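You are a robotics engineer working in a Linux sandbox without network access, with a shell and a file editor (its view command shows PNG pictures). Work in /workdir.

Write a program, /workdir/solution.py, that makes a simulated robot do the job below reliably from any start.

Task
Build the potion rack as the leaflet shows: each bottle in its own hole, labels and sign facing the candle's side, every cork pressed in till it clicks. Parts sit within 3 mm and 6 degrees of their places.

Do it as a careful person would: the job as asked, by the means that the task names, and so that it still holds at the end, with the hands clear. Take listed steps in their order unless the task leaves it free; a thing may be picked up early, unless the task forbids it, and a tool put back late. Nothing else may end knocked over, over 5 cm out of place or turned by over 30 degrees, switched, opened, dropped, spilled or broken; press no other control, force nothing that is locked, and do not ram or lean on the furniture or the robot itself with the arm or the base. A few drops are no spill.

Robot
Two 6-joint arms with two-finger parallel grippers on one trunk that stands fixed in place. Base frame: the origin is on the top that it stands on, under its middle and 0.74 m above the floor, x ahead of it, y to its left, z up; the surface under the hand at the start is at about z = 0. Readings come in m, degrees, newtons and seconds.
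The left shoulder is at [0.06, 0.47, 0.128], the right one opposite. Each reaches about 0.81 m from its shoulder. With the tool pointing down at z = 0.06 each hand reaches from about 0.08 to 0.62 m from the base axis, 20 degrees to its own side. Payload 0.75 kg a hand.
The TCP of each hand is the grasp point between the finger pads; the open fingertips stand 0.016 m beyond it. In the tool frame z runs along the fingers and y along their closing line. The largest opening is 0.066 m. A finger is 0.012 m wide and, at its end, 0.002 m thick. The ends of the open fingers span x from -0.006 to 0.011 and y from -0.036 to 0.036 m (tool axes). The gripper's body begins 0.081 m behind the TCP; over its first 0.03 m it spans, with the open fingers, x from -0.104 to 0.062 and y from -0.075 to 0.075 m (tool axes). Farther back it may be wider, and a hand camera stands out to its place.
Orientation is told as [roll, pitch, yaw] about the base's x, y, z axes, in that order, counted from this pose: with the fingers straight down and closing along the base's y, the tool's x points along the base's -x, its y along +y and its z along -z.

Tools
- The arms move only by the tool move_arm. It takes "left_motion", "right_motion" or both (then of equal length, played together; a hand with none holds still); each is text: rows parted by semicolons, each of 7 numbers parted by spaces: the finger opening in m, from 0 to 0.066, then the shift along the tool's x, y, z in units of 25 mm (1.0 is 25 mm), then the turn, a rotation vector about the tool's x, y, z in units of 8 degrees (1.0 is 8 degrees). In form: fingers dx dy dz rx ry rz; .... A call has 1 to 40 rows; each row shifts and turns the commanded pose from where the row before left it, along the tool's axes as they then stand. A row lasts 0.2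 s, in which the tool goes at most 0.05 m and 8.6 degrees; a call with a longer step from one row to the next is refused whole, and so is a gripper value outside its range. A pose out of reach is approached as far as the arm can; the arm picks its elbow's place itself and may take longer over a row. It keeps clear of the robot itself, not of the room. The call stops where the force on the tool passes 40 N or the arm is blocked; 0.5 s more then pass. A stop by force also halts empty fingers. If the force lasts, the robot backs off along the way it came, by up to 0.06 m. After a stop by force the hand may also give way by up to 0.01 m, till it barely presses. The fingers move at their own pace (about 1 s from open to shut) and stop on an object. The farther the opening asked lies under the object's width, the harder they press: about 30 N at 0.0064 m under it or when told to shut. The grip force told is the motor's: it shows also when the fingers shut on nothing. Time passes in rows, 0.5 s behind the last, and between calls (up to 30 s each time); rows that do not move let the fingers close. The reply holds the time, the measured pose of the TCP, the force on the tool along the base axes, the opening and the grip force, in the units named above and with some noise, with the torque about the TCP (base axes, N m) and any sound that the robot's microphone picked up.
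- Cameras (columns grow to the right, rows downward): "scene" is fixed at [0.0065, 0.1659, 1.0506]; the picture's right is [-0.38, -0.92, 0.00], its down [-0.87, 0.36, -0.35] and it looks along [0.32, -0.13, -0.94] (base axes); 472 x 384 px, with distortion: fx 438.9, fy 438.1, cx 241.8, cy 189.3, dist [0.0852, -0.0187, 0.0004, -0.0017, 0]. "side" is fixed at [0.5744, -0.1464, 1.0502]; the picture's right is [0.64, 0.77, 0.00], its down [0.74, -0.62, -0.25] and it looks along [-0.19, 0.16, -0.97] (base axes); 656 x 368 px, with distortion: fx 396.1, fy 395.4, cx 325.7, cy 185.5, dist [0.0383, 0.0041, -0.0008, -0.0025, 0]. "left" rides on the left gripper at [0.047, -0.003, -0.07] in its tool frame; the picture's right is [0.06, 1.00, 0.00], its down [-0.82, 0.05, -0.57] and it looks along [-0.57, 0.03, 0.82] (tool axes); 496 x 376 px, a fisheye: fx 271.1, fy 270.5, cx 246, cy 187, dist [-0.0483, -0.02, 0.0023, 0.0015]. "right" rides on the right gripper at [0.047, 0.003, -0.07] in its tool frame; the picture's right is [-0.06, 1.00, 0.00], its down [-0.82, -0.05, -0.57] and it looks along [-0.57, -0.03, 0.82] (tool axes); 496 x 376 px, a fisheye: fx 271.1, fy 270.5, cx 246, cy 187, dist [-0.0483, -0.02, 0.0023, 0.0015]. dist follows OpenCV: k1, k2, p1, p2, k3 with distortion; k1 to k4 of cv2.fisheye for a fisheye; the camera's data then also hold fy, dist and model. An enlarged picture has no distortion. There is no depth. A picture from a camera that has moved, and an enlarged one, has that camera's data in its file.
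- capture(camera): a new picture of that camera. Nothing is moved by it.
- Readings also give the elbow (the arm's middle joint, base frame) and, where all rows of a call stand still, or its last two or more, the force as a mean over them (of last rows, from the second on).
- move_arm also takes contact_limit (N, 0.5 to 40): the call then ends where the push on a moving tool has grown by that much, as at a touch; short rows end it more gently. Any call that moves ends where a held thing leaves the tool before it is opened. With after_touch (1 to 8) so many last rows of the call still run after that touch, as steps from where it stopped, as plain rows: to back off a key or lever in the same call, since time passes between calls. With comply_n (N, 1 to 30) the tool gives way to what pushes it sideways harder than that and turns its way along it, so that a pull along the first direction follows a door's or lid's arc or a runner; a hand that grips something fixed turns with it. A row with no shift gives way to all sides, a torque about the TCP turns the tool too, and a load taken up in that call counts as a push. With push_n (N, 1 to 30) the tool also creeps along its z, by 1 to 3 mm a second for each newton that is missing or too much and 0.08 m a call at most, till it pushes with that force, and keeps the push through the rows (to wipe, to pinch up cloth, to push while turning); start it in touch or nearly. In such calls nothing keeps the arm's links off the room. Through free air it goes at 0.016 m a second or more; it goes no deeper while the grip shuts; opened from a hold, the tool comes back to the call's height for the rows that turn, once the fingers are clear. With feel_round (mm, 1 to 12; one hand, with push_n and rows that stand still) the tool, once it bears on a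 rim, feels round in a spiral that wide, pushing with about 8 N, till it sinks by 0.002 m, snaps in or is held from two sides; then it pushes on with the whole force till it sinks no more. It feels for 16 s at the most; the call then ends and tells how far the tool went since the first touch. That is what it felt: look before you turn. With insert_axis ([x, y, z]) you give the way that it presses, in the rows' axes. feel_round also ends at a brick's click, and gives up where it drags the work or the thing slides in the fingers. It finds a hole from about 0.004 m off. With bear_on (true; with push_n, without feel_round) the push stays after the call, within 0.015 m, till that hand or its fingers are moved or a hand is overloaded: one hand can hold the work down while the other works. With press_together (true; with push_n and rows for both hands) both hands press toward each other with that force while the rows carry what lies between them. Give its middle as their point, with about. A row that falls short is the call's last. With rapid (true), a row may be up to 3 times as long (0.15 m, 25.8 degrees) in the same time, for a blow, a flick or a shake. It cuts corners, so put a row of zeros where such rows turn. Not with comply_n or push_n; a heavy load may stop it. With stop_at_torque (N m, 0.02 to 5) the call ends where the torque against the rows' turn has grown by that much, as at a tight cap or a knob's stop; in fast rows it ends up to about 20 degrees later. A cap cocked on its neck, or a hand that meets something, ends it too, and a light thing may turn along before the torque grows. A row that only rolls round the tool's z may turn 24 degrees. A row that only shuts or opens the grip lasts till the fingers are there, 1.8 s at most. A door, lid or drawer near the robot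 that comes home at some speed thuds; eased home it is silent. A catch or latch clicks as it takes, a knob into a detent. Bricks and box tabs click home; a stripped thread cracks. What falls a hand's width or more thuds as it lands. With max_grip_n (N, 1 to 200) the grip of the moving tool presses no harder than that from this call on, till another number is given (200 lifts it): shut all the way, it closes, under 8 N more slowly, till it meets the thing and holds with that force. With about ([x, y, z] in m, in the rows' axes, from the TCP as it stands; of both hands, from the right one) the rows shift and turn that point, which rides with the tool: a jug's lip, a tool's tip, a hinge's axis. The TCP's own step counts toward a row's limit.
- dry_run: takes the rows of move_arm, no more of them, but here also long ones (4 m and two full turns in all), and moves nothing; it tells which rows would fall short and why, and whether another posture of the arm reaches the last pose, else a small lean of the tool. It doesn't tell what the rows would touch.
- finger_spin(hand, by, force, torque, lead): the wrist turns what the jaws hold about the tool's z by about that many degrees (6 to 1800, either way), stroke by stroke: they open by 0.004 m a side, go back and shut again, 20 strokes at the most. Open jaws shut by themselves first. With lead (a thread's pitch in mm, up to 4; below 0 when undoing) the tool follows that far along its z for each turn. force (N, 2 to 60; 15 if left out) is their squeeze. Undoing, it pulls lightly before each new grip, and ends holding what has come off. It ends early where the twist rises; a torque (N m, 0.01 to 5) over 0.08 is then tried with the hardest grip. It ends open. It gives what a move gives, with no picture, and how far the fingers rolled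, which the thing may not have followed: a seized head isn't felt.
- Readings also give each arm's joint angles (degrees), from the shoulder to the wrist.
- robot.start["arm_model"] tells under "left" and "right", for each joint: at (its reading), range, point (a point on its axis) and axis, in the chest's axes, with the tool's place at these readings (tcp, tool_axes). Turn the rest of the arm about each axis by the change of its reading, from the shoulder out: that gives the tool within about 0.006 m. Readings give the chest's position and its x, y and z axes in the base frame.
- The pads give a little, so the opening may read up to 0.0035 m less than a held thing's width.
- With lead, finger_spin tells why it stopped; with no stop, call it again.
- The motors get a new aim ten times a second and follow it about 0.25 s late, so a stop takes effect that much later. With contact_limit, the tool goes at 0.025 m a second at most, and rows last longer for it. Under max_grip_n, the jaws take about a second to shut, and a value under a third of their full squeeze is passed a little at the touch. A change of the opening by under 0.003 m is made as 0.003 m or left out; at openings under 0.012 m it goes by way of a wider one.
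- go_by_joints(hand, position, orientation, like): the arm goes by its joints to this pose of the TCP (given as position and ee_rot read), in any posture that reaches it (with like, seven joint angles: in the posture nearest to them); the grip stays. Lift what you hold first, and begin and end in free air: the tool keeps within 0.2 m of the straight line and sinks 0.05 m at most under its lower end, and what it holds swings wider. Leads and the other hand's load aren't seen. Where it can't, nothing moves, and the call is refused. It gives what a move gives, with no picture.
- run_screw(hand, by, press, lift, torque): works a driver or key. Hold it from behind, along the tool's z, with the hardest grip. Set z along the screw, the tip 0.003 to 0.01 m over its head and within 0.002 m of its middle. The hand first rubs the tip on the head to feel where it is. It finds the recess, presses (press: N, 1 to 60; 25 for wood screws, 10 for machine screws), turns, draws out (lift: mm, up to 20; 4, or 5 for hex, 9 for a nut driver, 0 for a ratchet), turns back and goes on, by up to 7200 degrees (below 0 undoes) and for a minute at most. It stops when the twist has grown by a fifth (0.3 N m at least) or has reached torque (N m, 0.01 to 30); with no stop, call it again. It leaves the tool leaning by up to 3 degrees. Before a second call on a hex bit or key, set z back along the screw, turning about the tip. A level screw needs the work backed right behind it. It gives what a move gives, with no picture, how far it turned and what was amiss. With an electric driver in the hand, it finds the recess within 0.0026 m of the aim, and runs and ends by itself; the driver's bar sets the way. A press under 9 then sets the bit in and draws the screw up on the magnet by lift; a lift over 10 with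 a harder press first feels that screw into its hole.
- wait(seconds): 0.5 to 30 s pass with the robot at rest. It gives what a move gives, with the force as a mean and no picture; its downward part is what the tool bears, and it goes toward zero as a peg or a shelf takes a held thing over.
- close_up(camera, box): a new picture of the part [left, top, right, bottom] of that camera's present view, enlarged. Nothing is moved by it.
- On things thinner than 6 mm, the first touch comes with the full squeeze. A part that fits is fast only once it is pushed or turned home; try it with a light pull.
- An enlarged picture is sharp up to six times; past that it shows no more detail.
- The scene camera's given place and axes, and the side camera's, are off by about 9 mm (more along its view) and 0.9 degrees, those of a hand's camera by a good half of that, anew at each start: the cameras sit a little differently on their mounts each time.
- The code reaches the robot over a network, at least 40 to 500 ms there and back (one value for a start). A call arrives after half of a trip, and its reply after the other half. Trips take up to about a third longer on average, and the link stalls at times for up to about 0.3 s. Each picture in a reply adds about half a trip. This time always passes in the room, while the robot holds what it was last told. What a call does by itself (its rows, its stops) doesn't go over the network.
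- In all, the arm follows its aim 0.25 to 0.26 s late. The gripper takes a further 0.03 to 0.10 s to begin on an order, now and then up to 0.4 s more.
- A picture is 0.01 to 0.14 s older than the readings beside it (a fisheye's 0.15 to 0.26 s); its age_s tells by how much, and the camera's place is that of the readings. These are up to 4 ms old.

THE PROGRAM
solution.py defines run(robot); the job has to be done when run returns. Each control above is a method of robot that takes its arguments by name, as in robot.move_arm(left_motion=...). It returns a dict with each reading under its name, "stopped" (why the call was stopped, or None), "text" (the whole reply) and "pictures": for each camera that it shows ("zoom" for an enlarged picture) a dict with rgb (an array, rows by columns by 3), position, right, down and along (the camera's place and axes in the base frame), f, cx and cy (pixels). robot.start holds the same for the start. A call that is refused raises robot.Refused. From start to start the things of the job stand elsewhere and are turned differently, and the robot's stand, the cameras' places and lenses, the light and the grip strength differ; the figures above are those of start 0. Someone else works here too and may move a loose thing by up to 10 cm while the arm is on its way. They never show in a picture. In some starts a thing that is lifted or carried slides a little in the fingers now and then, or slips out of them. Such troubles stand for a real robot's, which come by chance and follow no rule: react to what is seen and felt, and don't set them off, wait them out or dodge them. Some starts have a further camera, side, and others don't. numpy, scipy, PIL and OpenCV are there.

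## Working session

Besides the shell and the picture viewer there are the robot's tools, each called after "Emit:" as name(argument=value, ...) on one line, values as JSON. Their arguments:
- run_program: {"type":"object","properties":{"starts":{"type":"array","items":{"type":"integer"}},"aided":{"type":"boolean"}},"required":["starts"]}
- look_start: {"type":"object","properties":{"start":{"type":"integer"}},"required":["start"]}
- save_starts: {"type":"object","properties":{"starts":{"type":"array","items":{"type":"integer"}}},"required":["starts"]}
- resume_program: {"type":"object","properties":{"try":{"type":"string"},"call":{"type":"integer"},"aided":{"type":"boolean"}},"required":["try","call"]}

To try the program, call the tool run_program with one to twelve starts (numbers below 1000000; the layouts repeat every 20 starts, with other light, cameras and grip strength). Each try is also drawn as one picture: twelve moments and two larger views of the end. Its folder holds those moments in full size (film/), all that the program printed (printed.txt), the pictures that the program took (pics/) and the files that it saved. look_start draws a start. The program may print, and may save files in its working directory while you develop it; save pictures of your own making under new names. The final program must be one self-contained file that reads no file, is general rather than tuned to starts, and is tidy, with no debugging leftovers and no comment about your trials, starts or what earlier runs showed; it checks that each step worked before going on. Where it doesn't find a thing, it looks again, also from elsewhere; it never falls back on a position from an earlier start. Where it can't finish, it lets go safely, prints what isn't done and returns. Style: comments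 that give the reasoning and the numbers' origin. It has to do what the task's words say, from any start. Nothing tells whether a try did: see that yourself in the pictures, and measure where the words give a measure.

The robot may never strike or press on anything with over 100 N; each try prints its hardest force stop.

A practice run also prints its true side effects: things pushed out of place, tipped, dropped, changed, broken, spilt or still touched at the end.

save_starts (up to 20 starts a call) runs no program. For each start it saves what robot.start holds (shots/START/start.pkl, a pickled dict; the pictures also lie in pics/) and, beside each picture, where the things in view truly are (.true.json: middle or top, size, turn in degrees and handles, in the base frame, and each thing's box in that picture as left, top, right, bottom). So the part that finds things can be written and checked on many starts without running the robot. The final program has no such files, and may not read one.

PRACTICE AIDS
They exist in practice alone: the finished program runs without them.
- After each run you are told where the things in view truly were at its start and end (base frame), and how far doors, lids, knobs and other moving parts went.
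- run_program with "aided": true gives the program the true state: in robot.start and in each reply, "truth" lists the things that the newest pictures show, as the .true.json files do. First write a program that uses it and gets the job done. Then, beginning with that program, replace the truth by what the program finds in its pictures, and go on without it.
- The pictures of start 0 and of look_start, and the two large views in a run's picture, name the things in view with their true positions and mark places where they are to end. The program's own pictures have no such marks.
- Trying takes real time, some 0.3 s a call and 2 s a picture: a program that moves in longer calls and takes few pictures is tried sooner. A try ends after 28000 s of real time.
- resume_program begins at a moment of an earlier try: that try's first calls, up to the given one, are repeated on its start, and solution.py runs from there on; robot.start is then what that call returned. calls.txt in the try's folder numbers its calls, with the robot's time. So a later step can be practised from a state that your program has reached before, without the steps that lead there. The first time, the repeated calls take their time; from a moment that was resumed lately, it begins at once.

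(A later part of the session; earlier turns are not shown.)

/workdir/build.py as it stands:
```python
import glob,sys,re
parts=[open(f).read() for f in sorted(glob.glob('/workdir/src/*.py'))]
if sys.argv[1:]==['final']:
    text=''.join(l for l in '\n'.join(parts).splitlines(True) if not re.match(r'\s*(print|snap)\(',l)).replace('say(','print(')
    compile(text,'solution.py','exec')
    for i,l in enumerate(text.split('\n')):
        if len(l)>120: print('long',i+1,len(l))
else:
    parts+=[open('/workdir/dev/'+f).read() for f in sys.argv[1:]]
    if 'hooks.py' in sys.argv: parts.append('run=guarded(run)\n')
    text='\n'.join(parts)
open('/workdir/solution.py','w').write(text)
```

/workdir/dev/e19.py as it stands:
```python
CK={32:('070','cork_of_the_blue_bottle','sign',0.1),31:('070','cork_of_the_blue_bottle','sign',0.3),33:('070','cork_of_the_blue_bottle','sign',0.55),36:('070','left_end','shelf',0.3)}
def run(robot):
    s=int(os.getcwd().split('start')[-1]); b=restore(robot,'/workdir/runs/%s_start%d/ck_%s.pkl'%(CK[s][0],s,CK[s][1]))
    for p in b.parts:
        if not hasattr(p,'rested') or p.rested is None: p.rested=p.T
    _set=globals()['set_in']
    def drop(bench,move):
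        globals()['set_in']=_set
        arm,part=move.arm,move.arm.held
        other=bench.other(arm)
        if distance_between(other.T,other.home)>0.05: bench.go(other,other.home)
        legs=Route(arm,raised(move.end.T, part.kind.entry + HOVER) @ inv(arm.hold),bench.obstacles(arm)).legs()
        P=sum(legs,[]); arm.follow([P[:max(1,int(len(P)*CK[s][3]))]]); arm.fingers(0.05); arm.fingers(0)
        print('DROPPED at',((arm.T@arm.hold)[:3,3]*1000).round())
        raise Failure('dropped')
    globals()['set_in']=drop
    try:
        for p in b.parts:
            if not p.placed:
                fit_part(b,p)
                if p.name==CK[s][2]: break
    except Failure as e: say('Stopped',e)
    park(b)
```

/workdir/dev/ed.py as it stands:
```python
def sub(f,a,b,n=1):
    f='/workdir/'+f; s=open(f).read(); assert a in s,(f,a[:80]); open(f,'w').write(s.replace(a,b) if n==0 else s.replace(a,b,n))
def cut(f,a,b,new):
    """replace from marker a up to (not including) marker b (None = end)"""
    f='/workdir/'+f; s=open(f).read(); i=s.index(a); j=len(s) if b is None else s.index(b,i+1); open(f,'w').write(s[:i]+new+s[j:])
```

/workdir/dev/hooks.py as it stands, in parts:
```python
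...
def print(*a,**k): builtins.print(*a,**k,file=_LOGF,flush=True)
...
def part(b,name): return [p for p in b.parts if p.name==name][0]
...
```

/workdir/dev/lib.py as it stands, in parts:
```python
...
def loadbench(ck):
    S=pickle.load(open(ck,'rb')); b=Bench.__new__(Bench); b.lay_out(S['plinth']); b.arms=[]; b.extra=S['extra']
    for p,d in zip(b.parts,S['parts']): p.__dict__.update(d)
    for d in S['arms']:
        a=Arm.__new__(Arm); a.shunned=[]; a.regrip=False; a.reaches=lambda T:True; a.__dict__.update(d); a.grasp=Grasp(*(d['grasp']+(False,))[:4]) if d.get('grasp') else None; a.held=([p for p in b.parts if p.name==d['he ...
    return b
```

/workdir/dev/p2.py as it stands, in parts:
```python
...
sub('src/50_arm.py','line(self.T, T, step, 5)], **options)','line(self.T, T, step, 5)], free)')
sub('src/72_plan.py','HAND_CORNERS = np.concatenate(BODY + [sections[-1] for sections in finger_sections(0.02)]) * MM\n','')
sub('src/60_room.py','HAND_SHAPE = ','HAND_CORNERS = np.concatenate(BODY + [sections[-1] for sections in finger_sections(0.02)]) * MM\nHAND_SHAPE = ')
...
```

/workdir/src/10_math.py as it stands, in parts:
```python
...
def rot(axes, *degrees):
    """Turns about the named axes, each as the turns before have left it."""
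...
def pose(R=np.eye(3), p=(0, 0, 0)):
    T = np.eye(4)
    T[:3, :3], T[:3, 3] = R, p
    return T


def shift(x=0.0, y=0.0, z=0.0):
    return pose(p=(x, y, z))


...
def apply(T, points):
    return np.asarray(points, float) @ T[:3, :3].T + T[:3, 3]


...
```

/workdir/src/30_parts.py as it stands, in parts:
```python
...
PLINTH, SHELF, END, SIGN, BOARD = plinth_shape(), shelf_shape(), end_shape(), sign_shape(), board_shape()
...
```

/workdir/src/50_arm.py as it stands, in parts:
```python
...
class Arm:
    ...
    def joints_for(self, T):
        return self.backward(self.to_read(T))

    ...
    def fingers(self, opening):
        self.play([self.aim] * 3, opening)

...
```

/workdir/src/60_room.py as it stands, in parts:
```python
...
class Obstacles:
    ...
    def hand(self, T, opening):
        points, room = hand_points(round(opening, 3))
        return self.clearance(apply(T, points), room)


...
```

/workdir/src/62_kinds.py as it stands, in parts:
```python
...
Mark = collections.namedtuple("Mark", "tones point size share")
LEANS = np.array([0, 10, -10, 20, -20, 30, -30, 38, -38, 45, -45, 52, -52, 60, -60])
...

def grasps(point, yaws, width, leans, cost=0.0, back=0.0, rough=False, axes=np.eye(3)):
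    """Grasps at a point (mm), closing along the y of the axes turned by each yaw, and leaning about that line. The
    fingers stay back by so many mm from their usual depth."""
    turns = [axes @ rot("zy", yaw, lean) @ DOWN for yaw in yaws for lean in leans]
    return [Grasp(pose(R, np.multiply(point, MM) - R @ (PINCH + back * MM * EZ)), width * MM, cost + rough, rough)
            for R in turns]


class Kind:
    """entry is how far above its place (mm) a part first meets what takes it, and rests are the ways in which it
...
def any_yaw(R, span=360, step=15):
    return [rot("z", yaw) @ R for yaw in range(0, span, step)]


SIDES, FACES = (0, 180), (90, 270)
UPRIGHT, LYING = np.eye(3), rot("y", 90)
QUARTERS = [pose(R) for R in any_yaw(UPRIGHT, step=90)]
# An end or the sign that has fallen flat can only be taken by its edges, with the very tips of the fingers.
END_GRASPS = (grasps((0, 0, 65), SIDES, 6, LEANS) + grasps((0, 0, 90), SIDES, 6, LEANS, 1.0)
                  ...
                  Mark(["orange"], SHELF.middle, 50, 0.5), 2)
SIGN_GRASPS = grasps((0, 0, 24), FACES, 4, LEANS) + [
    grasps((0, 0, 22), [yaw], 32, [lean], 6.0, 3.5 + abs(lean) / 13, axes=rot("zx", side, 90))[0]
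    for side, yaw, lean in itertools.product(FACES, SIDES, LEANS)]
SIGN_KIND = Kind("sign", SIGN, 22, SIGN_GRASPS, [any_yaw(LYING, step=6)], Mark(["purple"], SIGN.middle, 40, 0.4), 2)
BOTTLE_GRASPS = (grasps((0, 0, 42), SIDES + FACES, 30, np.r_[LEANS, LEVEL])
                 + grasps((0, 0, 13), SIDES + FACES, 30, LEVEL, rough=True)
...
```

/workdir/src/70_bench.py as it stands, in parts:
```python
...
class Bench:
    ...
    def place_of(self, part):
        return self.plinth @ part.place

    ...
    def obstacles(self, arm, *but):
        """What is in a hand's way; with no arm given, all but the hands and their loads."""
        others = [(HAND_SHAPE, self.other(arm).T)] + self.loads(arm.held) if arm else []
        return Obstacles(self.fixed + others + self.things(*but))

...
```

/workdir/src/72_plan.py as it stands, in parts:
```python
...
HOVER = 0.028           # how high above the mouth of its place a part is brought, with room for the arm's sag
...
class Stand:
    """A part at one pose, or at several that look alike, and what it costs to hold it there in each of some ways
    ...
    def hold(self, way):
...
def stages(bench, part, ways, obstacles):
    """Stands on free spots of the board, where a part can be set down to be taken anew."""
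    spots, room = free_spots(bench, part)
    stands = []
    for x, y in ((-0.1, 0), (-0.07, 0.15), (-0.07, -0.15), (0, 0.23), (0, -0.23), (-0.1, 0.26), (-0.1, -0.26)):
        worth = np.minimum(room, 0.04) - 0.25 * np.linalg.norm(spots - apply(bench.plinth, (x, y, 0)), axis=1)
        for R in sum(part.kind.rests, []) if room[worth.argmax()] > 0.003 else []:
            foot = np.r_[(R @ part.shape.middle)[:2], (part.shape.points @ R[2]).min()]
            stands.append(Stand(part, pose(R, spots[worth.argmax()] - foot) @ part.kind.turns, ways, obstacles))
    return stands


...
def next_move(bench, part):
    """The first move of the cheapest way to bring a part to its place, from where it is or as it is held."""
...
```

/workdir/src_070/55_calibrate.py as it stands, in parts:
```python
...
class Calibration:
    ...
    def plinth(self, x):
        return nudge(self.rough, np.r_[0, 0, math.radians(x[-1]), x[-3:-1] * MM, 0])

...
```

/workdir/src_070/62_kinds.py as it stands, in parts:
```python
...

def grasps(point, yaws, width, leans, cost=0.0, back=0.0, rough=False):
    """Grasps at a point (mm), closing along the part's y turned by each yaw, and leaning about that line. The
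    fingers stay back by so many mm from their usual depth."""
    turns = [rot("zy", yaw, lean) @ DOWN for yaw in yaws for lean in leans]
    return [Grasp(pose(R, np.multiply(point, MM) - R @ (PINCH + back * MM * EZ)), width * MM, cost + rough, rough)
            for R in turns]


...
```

View /workdir/pics/m.png

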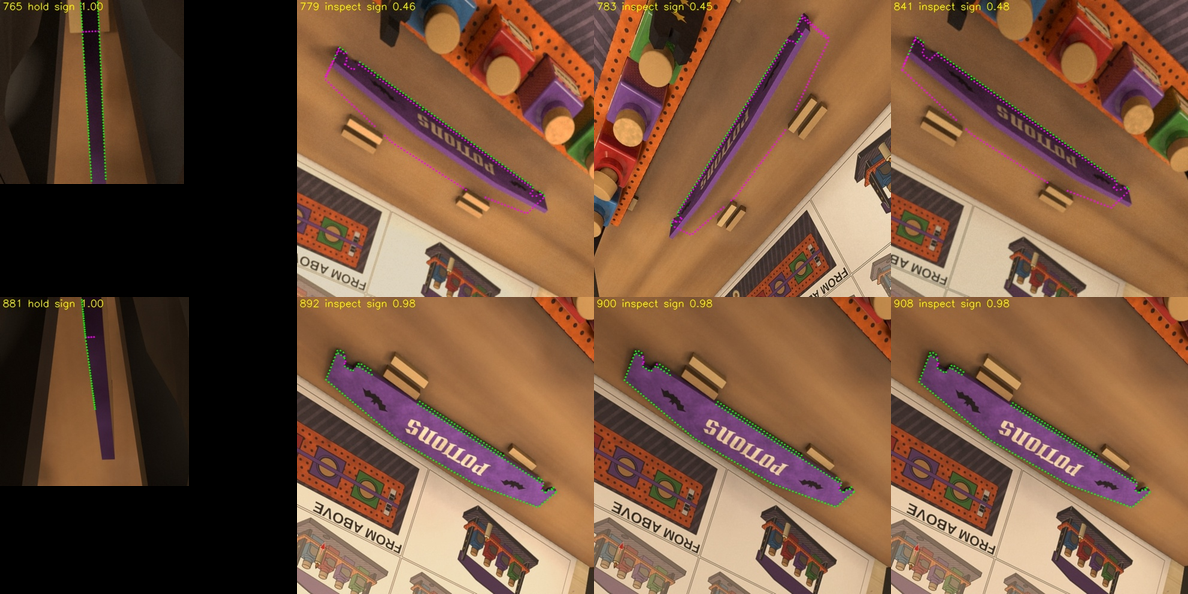

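```bash
cd /workdir && tail -2 runs/070_start33/log.txt; grep -n "CHECKPOINT cork_of_the_purple" -A42 runs/070_start33/log.txt | cut -c1-200 | grep -v "^[0-9]*-       \["; cat dev/r5.py | head -20; sed -n 1,12p runs/077_start33/calls.txt | cut -c1-200
```

```text
VERDICT ok 863 98
rig 0.5/0/0 lef 1.1/0/0 she 1.0/0/0 gre 1.0/0/0 pur 1.0/0/0 red 1.0/0/0 blu 1.4/0/0 cor 1.1/0/0 cor 1.1/0/0 cor 1.1/0/0 cor 1.5/0/0 sig 0.0/0/0 can 0.1/0/0
292:CHECKPOINT cork_of_the_purple_bottle call 639
293-plan cork of the red bottle 4.03 [('right', [-0.0, 10.0], 0.6, 0.4, [353.0, -39.0, 79.0], 0)]
294-   [640] TRUTH cork stopper [347.0, 8.0, 89.0] -123.0 0
295-   pre cork of the red bottle 0.99 0.87 151 [ 1.04 -0.59  0.    0.13  0.03 -0.56]
296-   at grasp [-0.19  0.07 -0.12  0.05 -0.62 -0.56][-0.19  0.07 -0.12  0.05 -0.62 -0.56]
297-   hold cork of the red bottle 1.0 0.98 [-0.02 -0.35 -0.   -0.12 -0.04 -0.48] 0.0172
298-plan cork of the red bottle 3.4 [('right', [0.0, 10.0], 0.0, 0.4, [353.0, -39.0, 79.0], 0)]
299-   rack right 0.87 [ 0.1  -0.06 -0.13  0.14 -0.55  0.01]
300-   plinth 1.0 [ 0.12  0.02  0.16 -0.  ]
301-   hold cork of the red bottle 1.0 0.98 [ 0.    0.14  0.    0.15  0.05 -0.38] 0.0172
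302-   host red bottle 0.87 [ 0.28 -0.31 -0.09]
303-      sink [0.1 0.4 1.3] [0.  0.3 0.9] [ 0.3  0.8 -0.9] [ 0.5  0.9 -2.4] [-0.1  0.4 -6.7] [-2.4 -3.4  1.2]
304-   hold cork of the red bottle 1.0 0.95 [-0.   -0.07 -0.   -0.11 -0.05  0.37] 0.0172
305-   in [-0.34  0.05  0.46 -0.18  0.5  -7.11]
306-   down [ 0.41 -0.01 -0.09  0.03 -0.44  1.06] [5.5 7.8 2. ]
307-   down [ 0.41 -0.01 -0.09  0.03 -0.44  1.06] [5.5 7.8 2. ]
308-   rack right 0.81 [ 0.12 -0.07 -0.09  0.36 -0.44  0.02]
309-   plinth 1.0 [ 0.11  0.03  0.26 -0.01]
310-   CHECK cork of the red bottle 1.0 0.97 [0.64 0.17 0.16] [0.3 0.3 1. ]
311-press right 1.42 0
312-   rack right 0.73 [ 0.07 -0.08 -0.08  0.17 -0.57  0.03]
313-   plinth 0.99 [0.17 0.1  0.22 0.01]
314-   CHECK cork of the red bottle 1.0 0.96 [ 0.35 -0.27 -0.27] [0.2 0.3 1. ]
315-      sink [ 0.  -0.2  1. ] [ 0.  -0.   0.6] [ 0.  -0.1  0.5] [-4.8 -8.   2.8]
321-   [695] ['heard: snap']
323-CHECKPOINT cork_of_the_red_bottle call 696
324-plan cork of the blue bottle 3.9 [('right', [-0.0, 10.0], 0.7, 0.2, [353.0, -85.0, 79.0], 0)]
325-   [697] TRUTH cork stopper [347.0, -39.0, 89.0] -18.0 0
326-   pre cork of the blue bottle 0.97 0.86 144 [-2.4   4.95 -0.22 -0.61 -0.13 -0.86]
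327-   at grasp [ 0.21 -0.39  0.17  1.09 -0.86  0.75][ 0.06 -0.22  0.25  0.6  -0.75 -0.48]
328-   hold cork of the blue bottle 0.95 0.87 [-0.01  0.39 -0.    0.17 -0.03 -0.43] 0.0176
329-plan cork of the blue bottle 3.21 [('right', [0.0, 10.0], 0.0, 0.2, [353.0, -85.0, 79.0], 0)]
330-   rack right 0.89 [ 0.08 -0.14 -0.08  0.06 -0.64 -0.29]
331-   plinth 0.97 [ 0.12 -0.03  0.19  0.05]
332-   hold cork of the blue bottle 0.98 0.93 [-0.09  0.75 -0.01  0.12  0.05 -0.6 ] 0.0176
333-   host blue bottle 0.86 [-0.24  0.04  0.11]
334-      sink [0.  0.1 1. ] [-0.4 -0.6 -0.6] [-0.4 -1.3 -4.4] [-0.5 -1.3 -6.1] [-3.  -2.1  1.1]
from lib import *
import time
for s in sys.argv[1:]:
  print('=====',s)
  b=loadbench('/workdir/runs/064_start%s/ck_found.pkl'%s)
  for a in b.arms: a.q=a.joints_for(a.home); a.opening=0.066
  for p in b.parts:
    if p.T is None: continue
    p.votes=None; t=time.time()
    try: next_move(b,p)
    except Failure as e: print('FAIL',p.name,e)
    if time.time()-t>3: print('   slow',round(time.time()-t,1))
    p.T=b.place_of(p); p.placed=True
1 0.8 s go_by_joints
2 4.8 s move_arm
3 5.6 s go_by_joints
4 9.8 s move_arm
5 13.8 s move_arm
6 14.8 s wait
7 14.9 s close_up
8 16.0 s wait
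9 16.1 s close_up
10 17.2 s wait
11 17.2 s close_up
12 18.4 s wait
```

```bash
cd /workdir/dev && python3 - <<'E'
from ed import *
K,PL='src/62_kinds.py','src/72_plan.py'
sub(K,'''SIGN_KIND = Kind("sign", SIGN, 22, SIGN_GRASPS, [any_yaw(LYING, step=6)], Mark(["purple"], SIGN.middle, 40, 0.4), 2)''','''SIGN_KIND = Kind("sign", SIGN, 22, SIGN_GRASPS, [[rot("z", yaw) for yaw in range(-60, 61, 6)], any_yaw(LYING, step=6)],
                 Mark(["purple"], SIGN.middle, 40, 0.4), 2)''')
sub(PL,'''    stands = []
''','''    stands, rests = [], [R for R in sum(part.kind.rests, []) if not (part.kind.flat and R[2, 2] > 0.9)]
''')
sub(PL,"for R in sum(part.kind.rests, []) if room[worth.argmax()] > 0.003 else []:","for R in rests if room[worth.argmax()] > 0.003 else []:")
E
cd .. && python3 build.py hooks.py e19.py && cat dev/lib.py | head -30 && cat > dev/r9.py <<'E'
from lib import *
import time
b=loadbench('/workdir/runs/070_start%s/ck_cork_of_the_blue_bottle.pkl'%sys.argv[1])
for a in b.arms: a.q=a.joints_for(a.home); a.opening=0.066
p=part(b,'sign')
ways=[(arm,g) for arm in b.arms for g in p.kind.grasps if g.width>0.02]
ob=b.obstacles(None,p)
goal=Stand(p,b.place_of(p)@p.turns,ways,ob,p.kind.entry+HOVER,15)
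for w,(arm,g) in enumerate(ways):
    if np.isfinite(goal.costs[w]): c=goal.costs[w]; print(arm.side,g.T[:3,2].round(2),g.T[:3,1].round(1),round(c,1),round(goal.hold(w).cost,1),round(ob.hand(goal.tools[w,0],0.041)*1000,1))
for x,ly in((0.16,90),(0.09,90),(0.09,-90),(-0.09,90),(-0.09,-90)):
    T=b.plinth@pose(rot('y',ly),(x,0,-0.011)); T=shift(*(T[:3,3]-apply(T,SIGN.middle))*(1,1,0))@T; p.T=T
    try: next_move(b,p)
    except Failure as e: print('FAIL',x,ly)
E
cd dev && python3 r9.py 32
```

```text
import glob,pickle,json,sys,os
sys.path.insert(0,'/workdir')
import numpy as np
np.set_printoptions(precision=4,suppress=True,linewidth=200)
for _f in sorted(glob.glob('/workdir/src/*.py')): exec(compile(open(_f).read(),_f,'exec'))
from mont import mont
def campose(c): return pose(np.array([c['right'],c['down'],c['along']]).T,c['position'])
def draw(view,fits,scale=1):
    im=np.clip(view.rgb,0,255).astype('u1').copy()
    if scale!=1: im=cv2.resize(im,None,fx=scale,fy=scale,interpolation=cv2.INTER_CUBIC)
    for f in fits:
        k=0
        for o in f.outlines:
            if o.view is view:
                for p,ok in zip(view.project(apply(f.T,o.local)),f.found[k:k+len(o)]):
                    cv2.circle(im,tuple(((p+.5)*scale*8-4).astype(int).tolist()),8,(0,255,0) if ok else (255,0,255),-1,cv2.LINE_AA,3)
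            k+=len(o)
    return im
class FakeRobot:
    def __init__(s,start): s.start=start
def mkview(arm,q,opening,pic):
    v=View(pic,arm.model(q)@arm.mount(),arm.white); v.q,v.opening,v.mount,v.picture=q,opening,arm.mount(),pic; return v
def fmt(d): return np.r_[np.degrees(d[:3]),d[3:]*1000].round(2)
def loadpic(f):
    from PIL import Image
    d=json.load(open(f.replace('.png','.json'))); d['rgb']=np.array(Image.open(f).convert('RGB')); return d
def loadarm(ck,i):
    S=pickle.load(open(ck,'rb')); a=Arm.__new__(Arm); a.__dict__.update(S['arms'][i]); return a,S
def _shape(n):
    if isinstance(n,str): return BOTTLE if n in COLOURS else globals()[n]Traceback (most recent call last):
  File "/workdir/dev/r9.py", line 5, in <module>
    p=part(b,'sign')
      ^^^^
NameError: name 'part' is not defined. Did you mean: 'Part'?
```

```bash
cd /workdir/dev && sed -i "s/p=part(b,'sign')/p=b.parts[-2]/" r9.py && python3 r9.py 32
```

```text
right [-0.87  0.5  -0.  ] [-0.  0.  1.] 22.3 inf -12.0
right [-0.79  0.62 -0.  ] [-0.  0.  1.] 21.3 inf 0.2
right [-0.71  0.71 -0.  ] [-0.  0.  1.] 21.0 inf 3.3
right [-0.87  0.5  -0.  ] [ 0. -0. -1.] 22.2 inf -9.7
right [-0.79  0.62 -0.  ] [ 0. -0. -1.] 21.3 inf 3.0
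right [-0.71  0.71 -0.  ] [ 0. -0. -1.] 21.0 inf 3.3
right [-0.62  0.79 -0.  ] [ 0. -0. -1.] 21.0 23.2 3.3
right [-0.5   0.87 -0.  ] [ 0. -0. -1.] 21.0 inf -4.9
left [-0.79 -0.62 -0.  ] [-0.  0.  1.] 25.7 inf 3.0
left [-0.71 -0.71 -0.  ] [-0.  0.  1.] 22.3 inf 3.3
left [-0.62 -0.79 -0.  ] [-0.  0.  1.] 21.3 23.4 3.3
left [-0.5  -0.87 -0.  ] [-0.  0.  1.] 21.0 inf -4.9
left [-0.79 -0.62  0.  ] [ 0. -0. -1.] 25.7 inf 0.2
left [-0.71 -0.71  0.  ] [ 0. -0. -1.] 22.3 inf 3.3
FAIL 0.16 90
FAIL 0.09 90
FAIL 0.09 -90
FAIL -0.09 90
FAIL -0.09 -90
```

```bash
cd /workdir/dev && python3 - <<'E'
from ed import *
K,PL='src/62_kinds.py','src/72_plan.py'
cut(K,'SIGN_GRASPS =','BOTTLE_GRASPS','''SIGN_RESTS = [[rot("z", yaw) for yaw in range(-60, 61, 6)], any_yaw(LYING, step=6)]
SIGN_KIND = Kind("sign", SIGN, 22, grasps((0, 0, 24), FACES, 4, LEANS), SIGN_RESTS,
                 Mark(["purple"], SIGN.middle, 40, 0.4), 2)
''')
sub(K,", rough=False, axes=np.eye(3)):",", rough=False):")
sub(K,"closing along the y of the axes turned","closing along the part's y turned")
sub(K,'[axes @ rot("zy", yaw, lean)','[rot("zy", yaw, lean)')
sub(K,"# An end or the sign that has fallen flat can only be taken by its edges, with the very tips of the fingers.","# An end is held by its faces; only one that has fallen flat is taken by its edges, with the very fingertips.")
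sub(PL,'''    stands, rests = [], [R for R in sum(part.kind.rests, []) if not (part.kind.flat and R[2, 2] > 0.9)]
''','''    rests = [R for R in sum(part.kind.rests, []) if not (part.kind.flat and R[2, 2] > 0.9)]     # it would topple
    stands = []
''')
E
cd .. && python3 build.py hooks.py e19.py
```

```text
(no output)
```

Emit:
resume_program(try="070_start33", call=749, aided=true)

```text
start 33: the program ran to its end; ended at 1235 s after 101 calls; force stops 0; side effects: none; picture: runs/079_start33/film.png
truly, at the start (base frame, m): rack end middle [0.46, 0.275, 0.069], turned -90.0 degrees; rack end middle [0.46, -0.305, 0.069], turned -90.0 degrees; holed shelf middle [0.237, -0.015, 0.018], turned -90.0 degrees; potion bottle middle [0.3, 0.202, 0.041], turned -4.0 degrees; potion bottle middle [0.43, -0.162, 0.041], turned 129.0 degrees; potion bottle middle [0.416, 0.24, 0.041], turned -155.0 degrees; potion bottle middle [0.568, -0.319, 0.033], turned -71.0 degrees; potions sign middle [0.47, -0.015, 0.027], turned -90.0 degrees; resin candle middle [0.25, -0.304, 0.038], turned -148.0 degrees; cork stopper middle [0.151, 0.057, 0.01], turned 133.0 degrees; cork stopper middle [0.454, -0.334, 0.018], turned 39.0 degrees; cork stopper middle [0.242, 0.257, 0.018], turned -78.0 degrees; cork stopper middle [0.547, -0.259, 0.01], turned -18.0 degrees; potion rack plinth middle [0.335, -0.015, 0.015], turned -90.0 degrees; potion project board middle [0.355, -0.015, 0.008], turned -90.0 degrees; potion leaflet middle [0.616, -0.015, 0.133], turned -90.0 degrees
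truly, at the end (base frame, m): rack end middle [0.347, 0.082, 0.074], turned -90.0 degrees; rack end middle [0.347, -0.112, 0.074], turned -90.0 degrees; holed shelf middle [0.347, -0.016, 0.041], turned -90.0 degrees; potion bottle middle [0.347, 0.053, 0.054], turned -90.0 degrees; potion bottle middle [0.346, 0.008, 0.054], turned -90.0 degrees; potion bottle middle [0.346, -0.039, 0.054], turned -90.0 degrees; potion bottle middle [0.347, -0.085, 0.054], turned -90.0 degrees; potions sign middle [0.347, -0.015, 0.132], turned -90.0 degrees; resin candle middle [0.25, -0.304, 0.038], turned -148.0 degrees; cork stopper middle [0.346, 0.008, 0.089], turned -123.0 degrees; cork stopper middle [0.347, -0.085, 0.09], turned -133.0 degrees; cork stopper middle [0.347, 0.053, 0.09], turned -91.0 degrees; cork stopper middle [0.345, -0.041, 0.092], turned -10.0 degrees; purple t-shirt middle [0.333, 0.479, 0.032], its own corners (two of the hem, then the upper outer ends) [[0.254, 0.475, 0.001], [0.326, 0.483, 0.001], [0.382, 0.381, 0.001], [0.278, 0.556, 0.001]], the middle of its top edge [0.417, 0.457, 0.005], 20% lying open; cotton napkin middle [0.354, -0.488, 0.023], its own corners [[0.36, -0.498, 0.001], [0.314, -0.584, 0.001], [0.379, -0.514, 0.001], [0.401, -0.366, 0.001]], 21% lying open; potion rack plinth middle [0.335, -0.015, 0.015], turned -90.0 degrees
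VERDICT BAD 850 9
```

Emit:
resume_program(try="070_start36", call=265, aided=true)

```text
start 36: the program ran to its end; ended at 788 s after 173 calls; force stops 0; side effects: none; picture: runs/080_start36/film.png
truly, at the start (base frame, m): rack end middle [0.46, 0.275, 0.069], turned -90.0 degrees; rack end middle [0.46, -0.305, 0.069], turned -90.0 degrees; holed shelf middle [0.237, -0.015, 0.018], turned -90.0 degrees; potion bottle middle [0.283, 0.253, 0.041], turned 16.0 degrees; potion bottle middle [0.418, -0.256, 0.041], turned -20.0 degrees; potion bottle middle [0.541, 0.271, 0.033], turned 88.0 degrees; potion bottle middle [0.246, -0.391, 0.033], turned -10.0 degrees; potions sign middle [0.47, -0.015, 0.027], turned -90.0 degrees; resin candle middle [0.285, -0.205, 0.038], turned 3.0 degrees; cork stopper middle [0.35, 0.354, 0.01], turned -99.0 degrees; cork stopper middle [0.197, -0.332, 0.018], turned -117.0 degrees; cork stopper middle [0.452, 0.241, 0.018], turned 100.0 degrees; cork stopper middle [0.497, -0.381, 0.01], turned 94.0 degrees; potion rack plinth middle [0.335, -0.015, 0.015], turned -90.0 degrees; potion project board middle [0.355, -0.015, 0.008], turned -90.0 degrees; potion leaflet middle [0.616, -0.015, 0.133], turned -90.0 degrees
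truly, at the end (base frame, m): rack end middle [0.347, 0.083, 0.074], turned -90.0 degrees; rack end middle [0.347, -0.111, 0.074], turned -90.0 degrees; holed shelf middle [0.347, -0.014, 0.041], turned -90.0 degrees; potion bottle middle [0.283, 0.253, 0.041], turned 16.0 degrees; potion bottle middle [0.418, -0.256, 0.041], turned -20.0 degrees; potion bottle middle [0.541, 0.271, 0.033], turned 88.0 degrees; potion bottle middle [0.246, -0.391, 0.033], turned -10.0 degrees; potions sign middle [0.47, -0.015, 0.027], turned -90.0 degrees; resin candle middle [0.285, -0.205, 0.038], turned 3.0 degrees; cork stopper middle [0.35, 0.354, 0.01], turned -99.0 degrees; cork stopper middle [0.197, -0.332, 0.018], turned -117.0 degrees; cork stopper middle [0.452, 0.241, 0.018], turned 100.0 degrees; cork stopper middle [0.497, -0.381, 0.01], turned 94.0 degrees; purple t-shirt middle [0.333, 0.479, 0.032], its own corners (two of the hem, then the upper outer ends) [[0.254, 0.475, 0.001], [0.326, 0.483, 0.001], [0.382, 0.381, 0.001], [0.278, 0.556, 0.001]], the middle of its top edge [0.417, 0.457, 0.005], 20% lying open; cotton napkin middle [0.354, -0.488, 0.023], its own corners [[0.36, -0.498, 0.001], [0.314, -0.584, 0.001], [0.379, -0.514, 0.001], [0.401, -0.366, 0.001]], 21% lying open; potion rack plinth middle [0.335, -0.014, 0.015], turned -90.0 degrees
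VERDICT BAD 438 11
```

```bash
cd /workdir && for r in 079_start33 080_start36; do grep -h "FAIL\|DROP\|hold\|CHECK\|inspect\|CRASH\|Stopped\|plan\|TRUTH" runs/$r/log.txt | cut -c1-150 | head -20; echo; done
```

```text
plan sign 6.57 [('right', [-90.0, 30.0], 1.5, 2.0, [353.0, -16.0, 113.0], 0)]
   [750] TRUTH rack end [347.0, -112.0, 74.0] -90.0 0
   [750] TRUTH cork stopper [347.0, -85.0, 90.0] -133.0 0
   [750] TRUTH cork stopper [345.0, -41.0, 92.0] -10.0 31
   [750] TRUTH potion leaflet [616.0, -15.0, 133.0] -90.0 0
   hold sign 1.0 0.98 [-0.21  0.6   0.09 -0.73 -0.09  1.95] 0.0028
plan sign 4.99 [('right', [-90.0, 29.0], 0.0, 2.0, [353.0, -16.0, 113.0], 0)]
   [767] TRUTH potions sign [426.0, -11.0, 27.0] -90.0 0
DROPPED at [431. -11. 117.]
  FAIL 768 dropped
   inspect sign purple 0.95 1.0 [432.1 -12.   27.3] 0
plan sign 5.41 [('right', [90.0, -20.0], 1.1, 1.3, [353.0, -16.0, 113.0], 0)]
   hold sign 1.0 0.95 [-0.1  -0.81  0.2   0.19  0.13  1.02] 0.0028
plan sign 4.27 [('right', [90.0, -19.0], 0.0, 1.3, [353.0, -16.0, 113.0], 0)]
   hold sign 0.7 0.73 [-0.27 -0.03  0.06 -0.23 -0.08  1.4 ] 0.0028
   hold sign 0.79 0.78 [-0.08  0.21  0.13  0.03  0.05  0.26] 0.0028
   CHECK sign 0.94 0.88 [-0.12 -0.04 -0.14] [ 0.   0.3 -1.4]
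CHECKPOINT sign call 845
   [846] TRUTH potions sign [347.0, -15.0, 132.0] -90.0 0

plan shelf 5.93 [('right', [180.0, 0.0], 0.2, 2.8, [349.0, -15.0, 39.0], 0)]
   hold shelf 0.96 0.89 [ 0.19  0.03 -0.04  0.09 -0.31  0.06] 0.0136
plan shelf 5.67 [('right', [180.0, 0.0], 0.0, 2.7, [349.0, -15.0, 39.0], 0)]
DROPPED at [239. -14.  86.]
  FAIL 288 dropped
   inspect shelf orange 0.49 0.84 [239.9 -16.5  11.5] 2
   inspect shelf orange 0.7 0.5 [240.  -18.2  12.7] 2
   inspect shelf orange 0.66 0.9 [238.8 -18.2  14.5] 2
plan shelf 10.67 [('right', [180.0, 0.0], 2.9, 4.8, [349.0, -15.0, 39.0], 0)]
   hold shelf 0.94 0.89 [ 0.27  0.02  0.12 -0.44 -0.16  0.03] 0.0136
plan shelf 7.74 [('right', [-180.0, 0.0], 0.0, 4.7, [349.0, -15.0, 39.0], 0)]
   hold shelf 0.94 0.88 [ 0.17 -0.08  0.14 -0.26 -0.09 -0.01] 0.0136
   hold shelf 0.94 0.87 [ 5.13 -0.01  0.06  0.26 -0.13 -1.22] 0.0134
   hold shelf 0.94 0.89 [-0.25 -0.04  0.12 -0.16 -0.04 -0.46] 0.0136
   hold shelf 0.94 0.89 [ 0.13 -0.05  0.05  0.06  0.09 -0.28] 0.0136
   hold shelf 0.94 0.87 [ 0.01  0.1  -0.03  0.28  0.15 -0.3 ] 0.0136
   CHECK shelf 0.95 0.91 [ 0.04 -0.17  0.06] [-0.3  0.6 -0.9]
CHECKPOINT shelf call 433
   [434] TRUTH holed shelf [347.0, -14.0, 41.0] -90.0 0
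```

```bash
cd /workdir && python3 build.py final && python3 dev/unused.py && python3 build.py hooks.py && cp -r src src_081
```

```text
unused ['__init__', '__len__']
undefined {'failure', 'ConvexHull', 'Rotation'}
```

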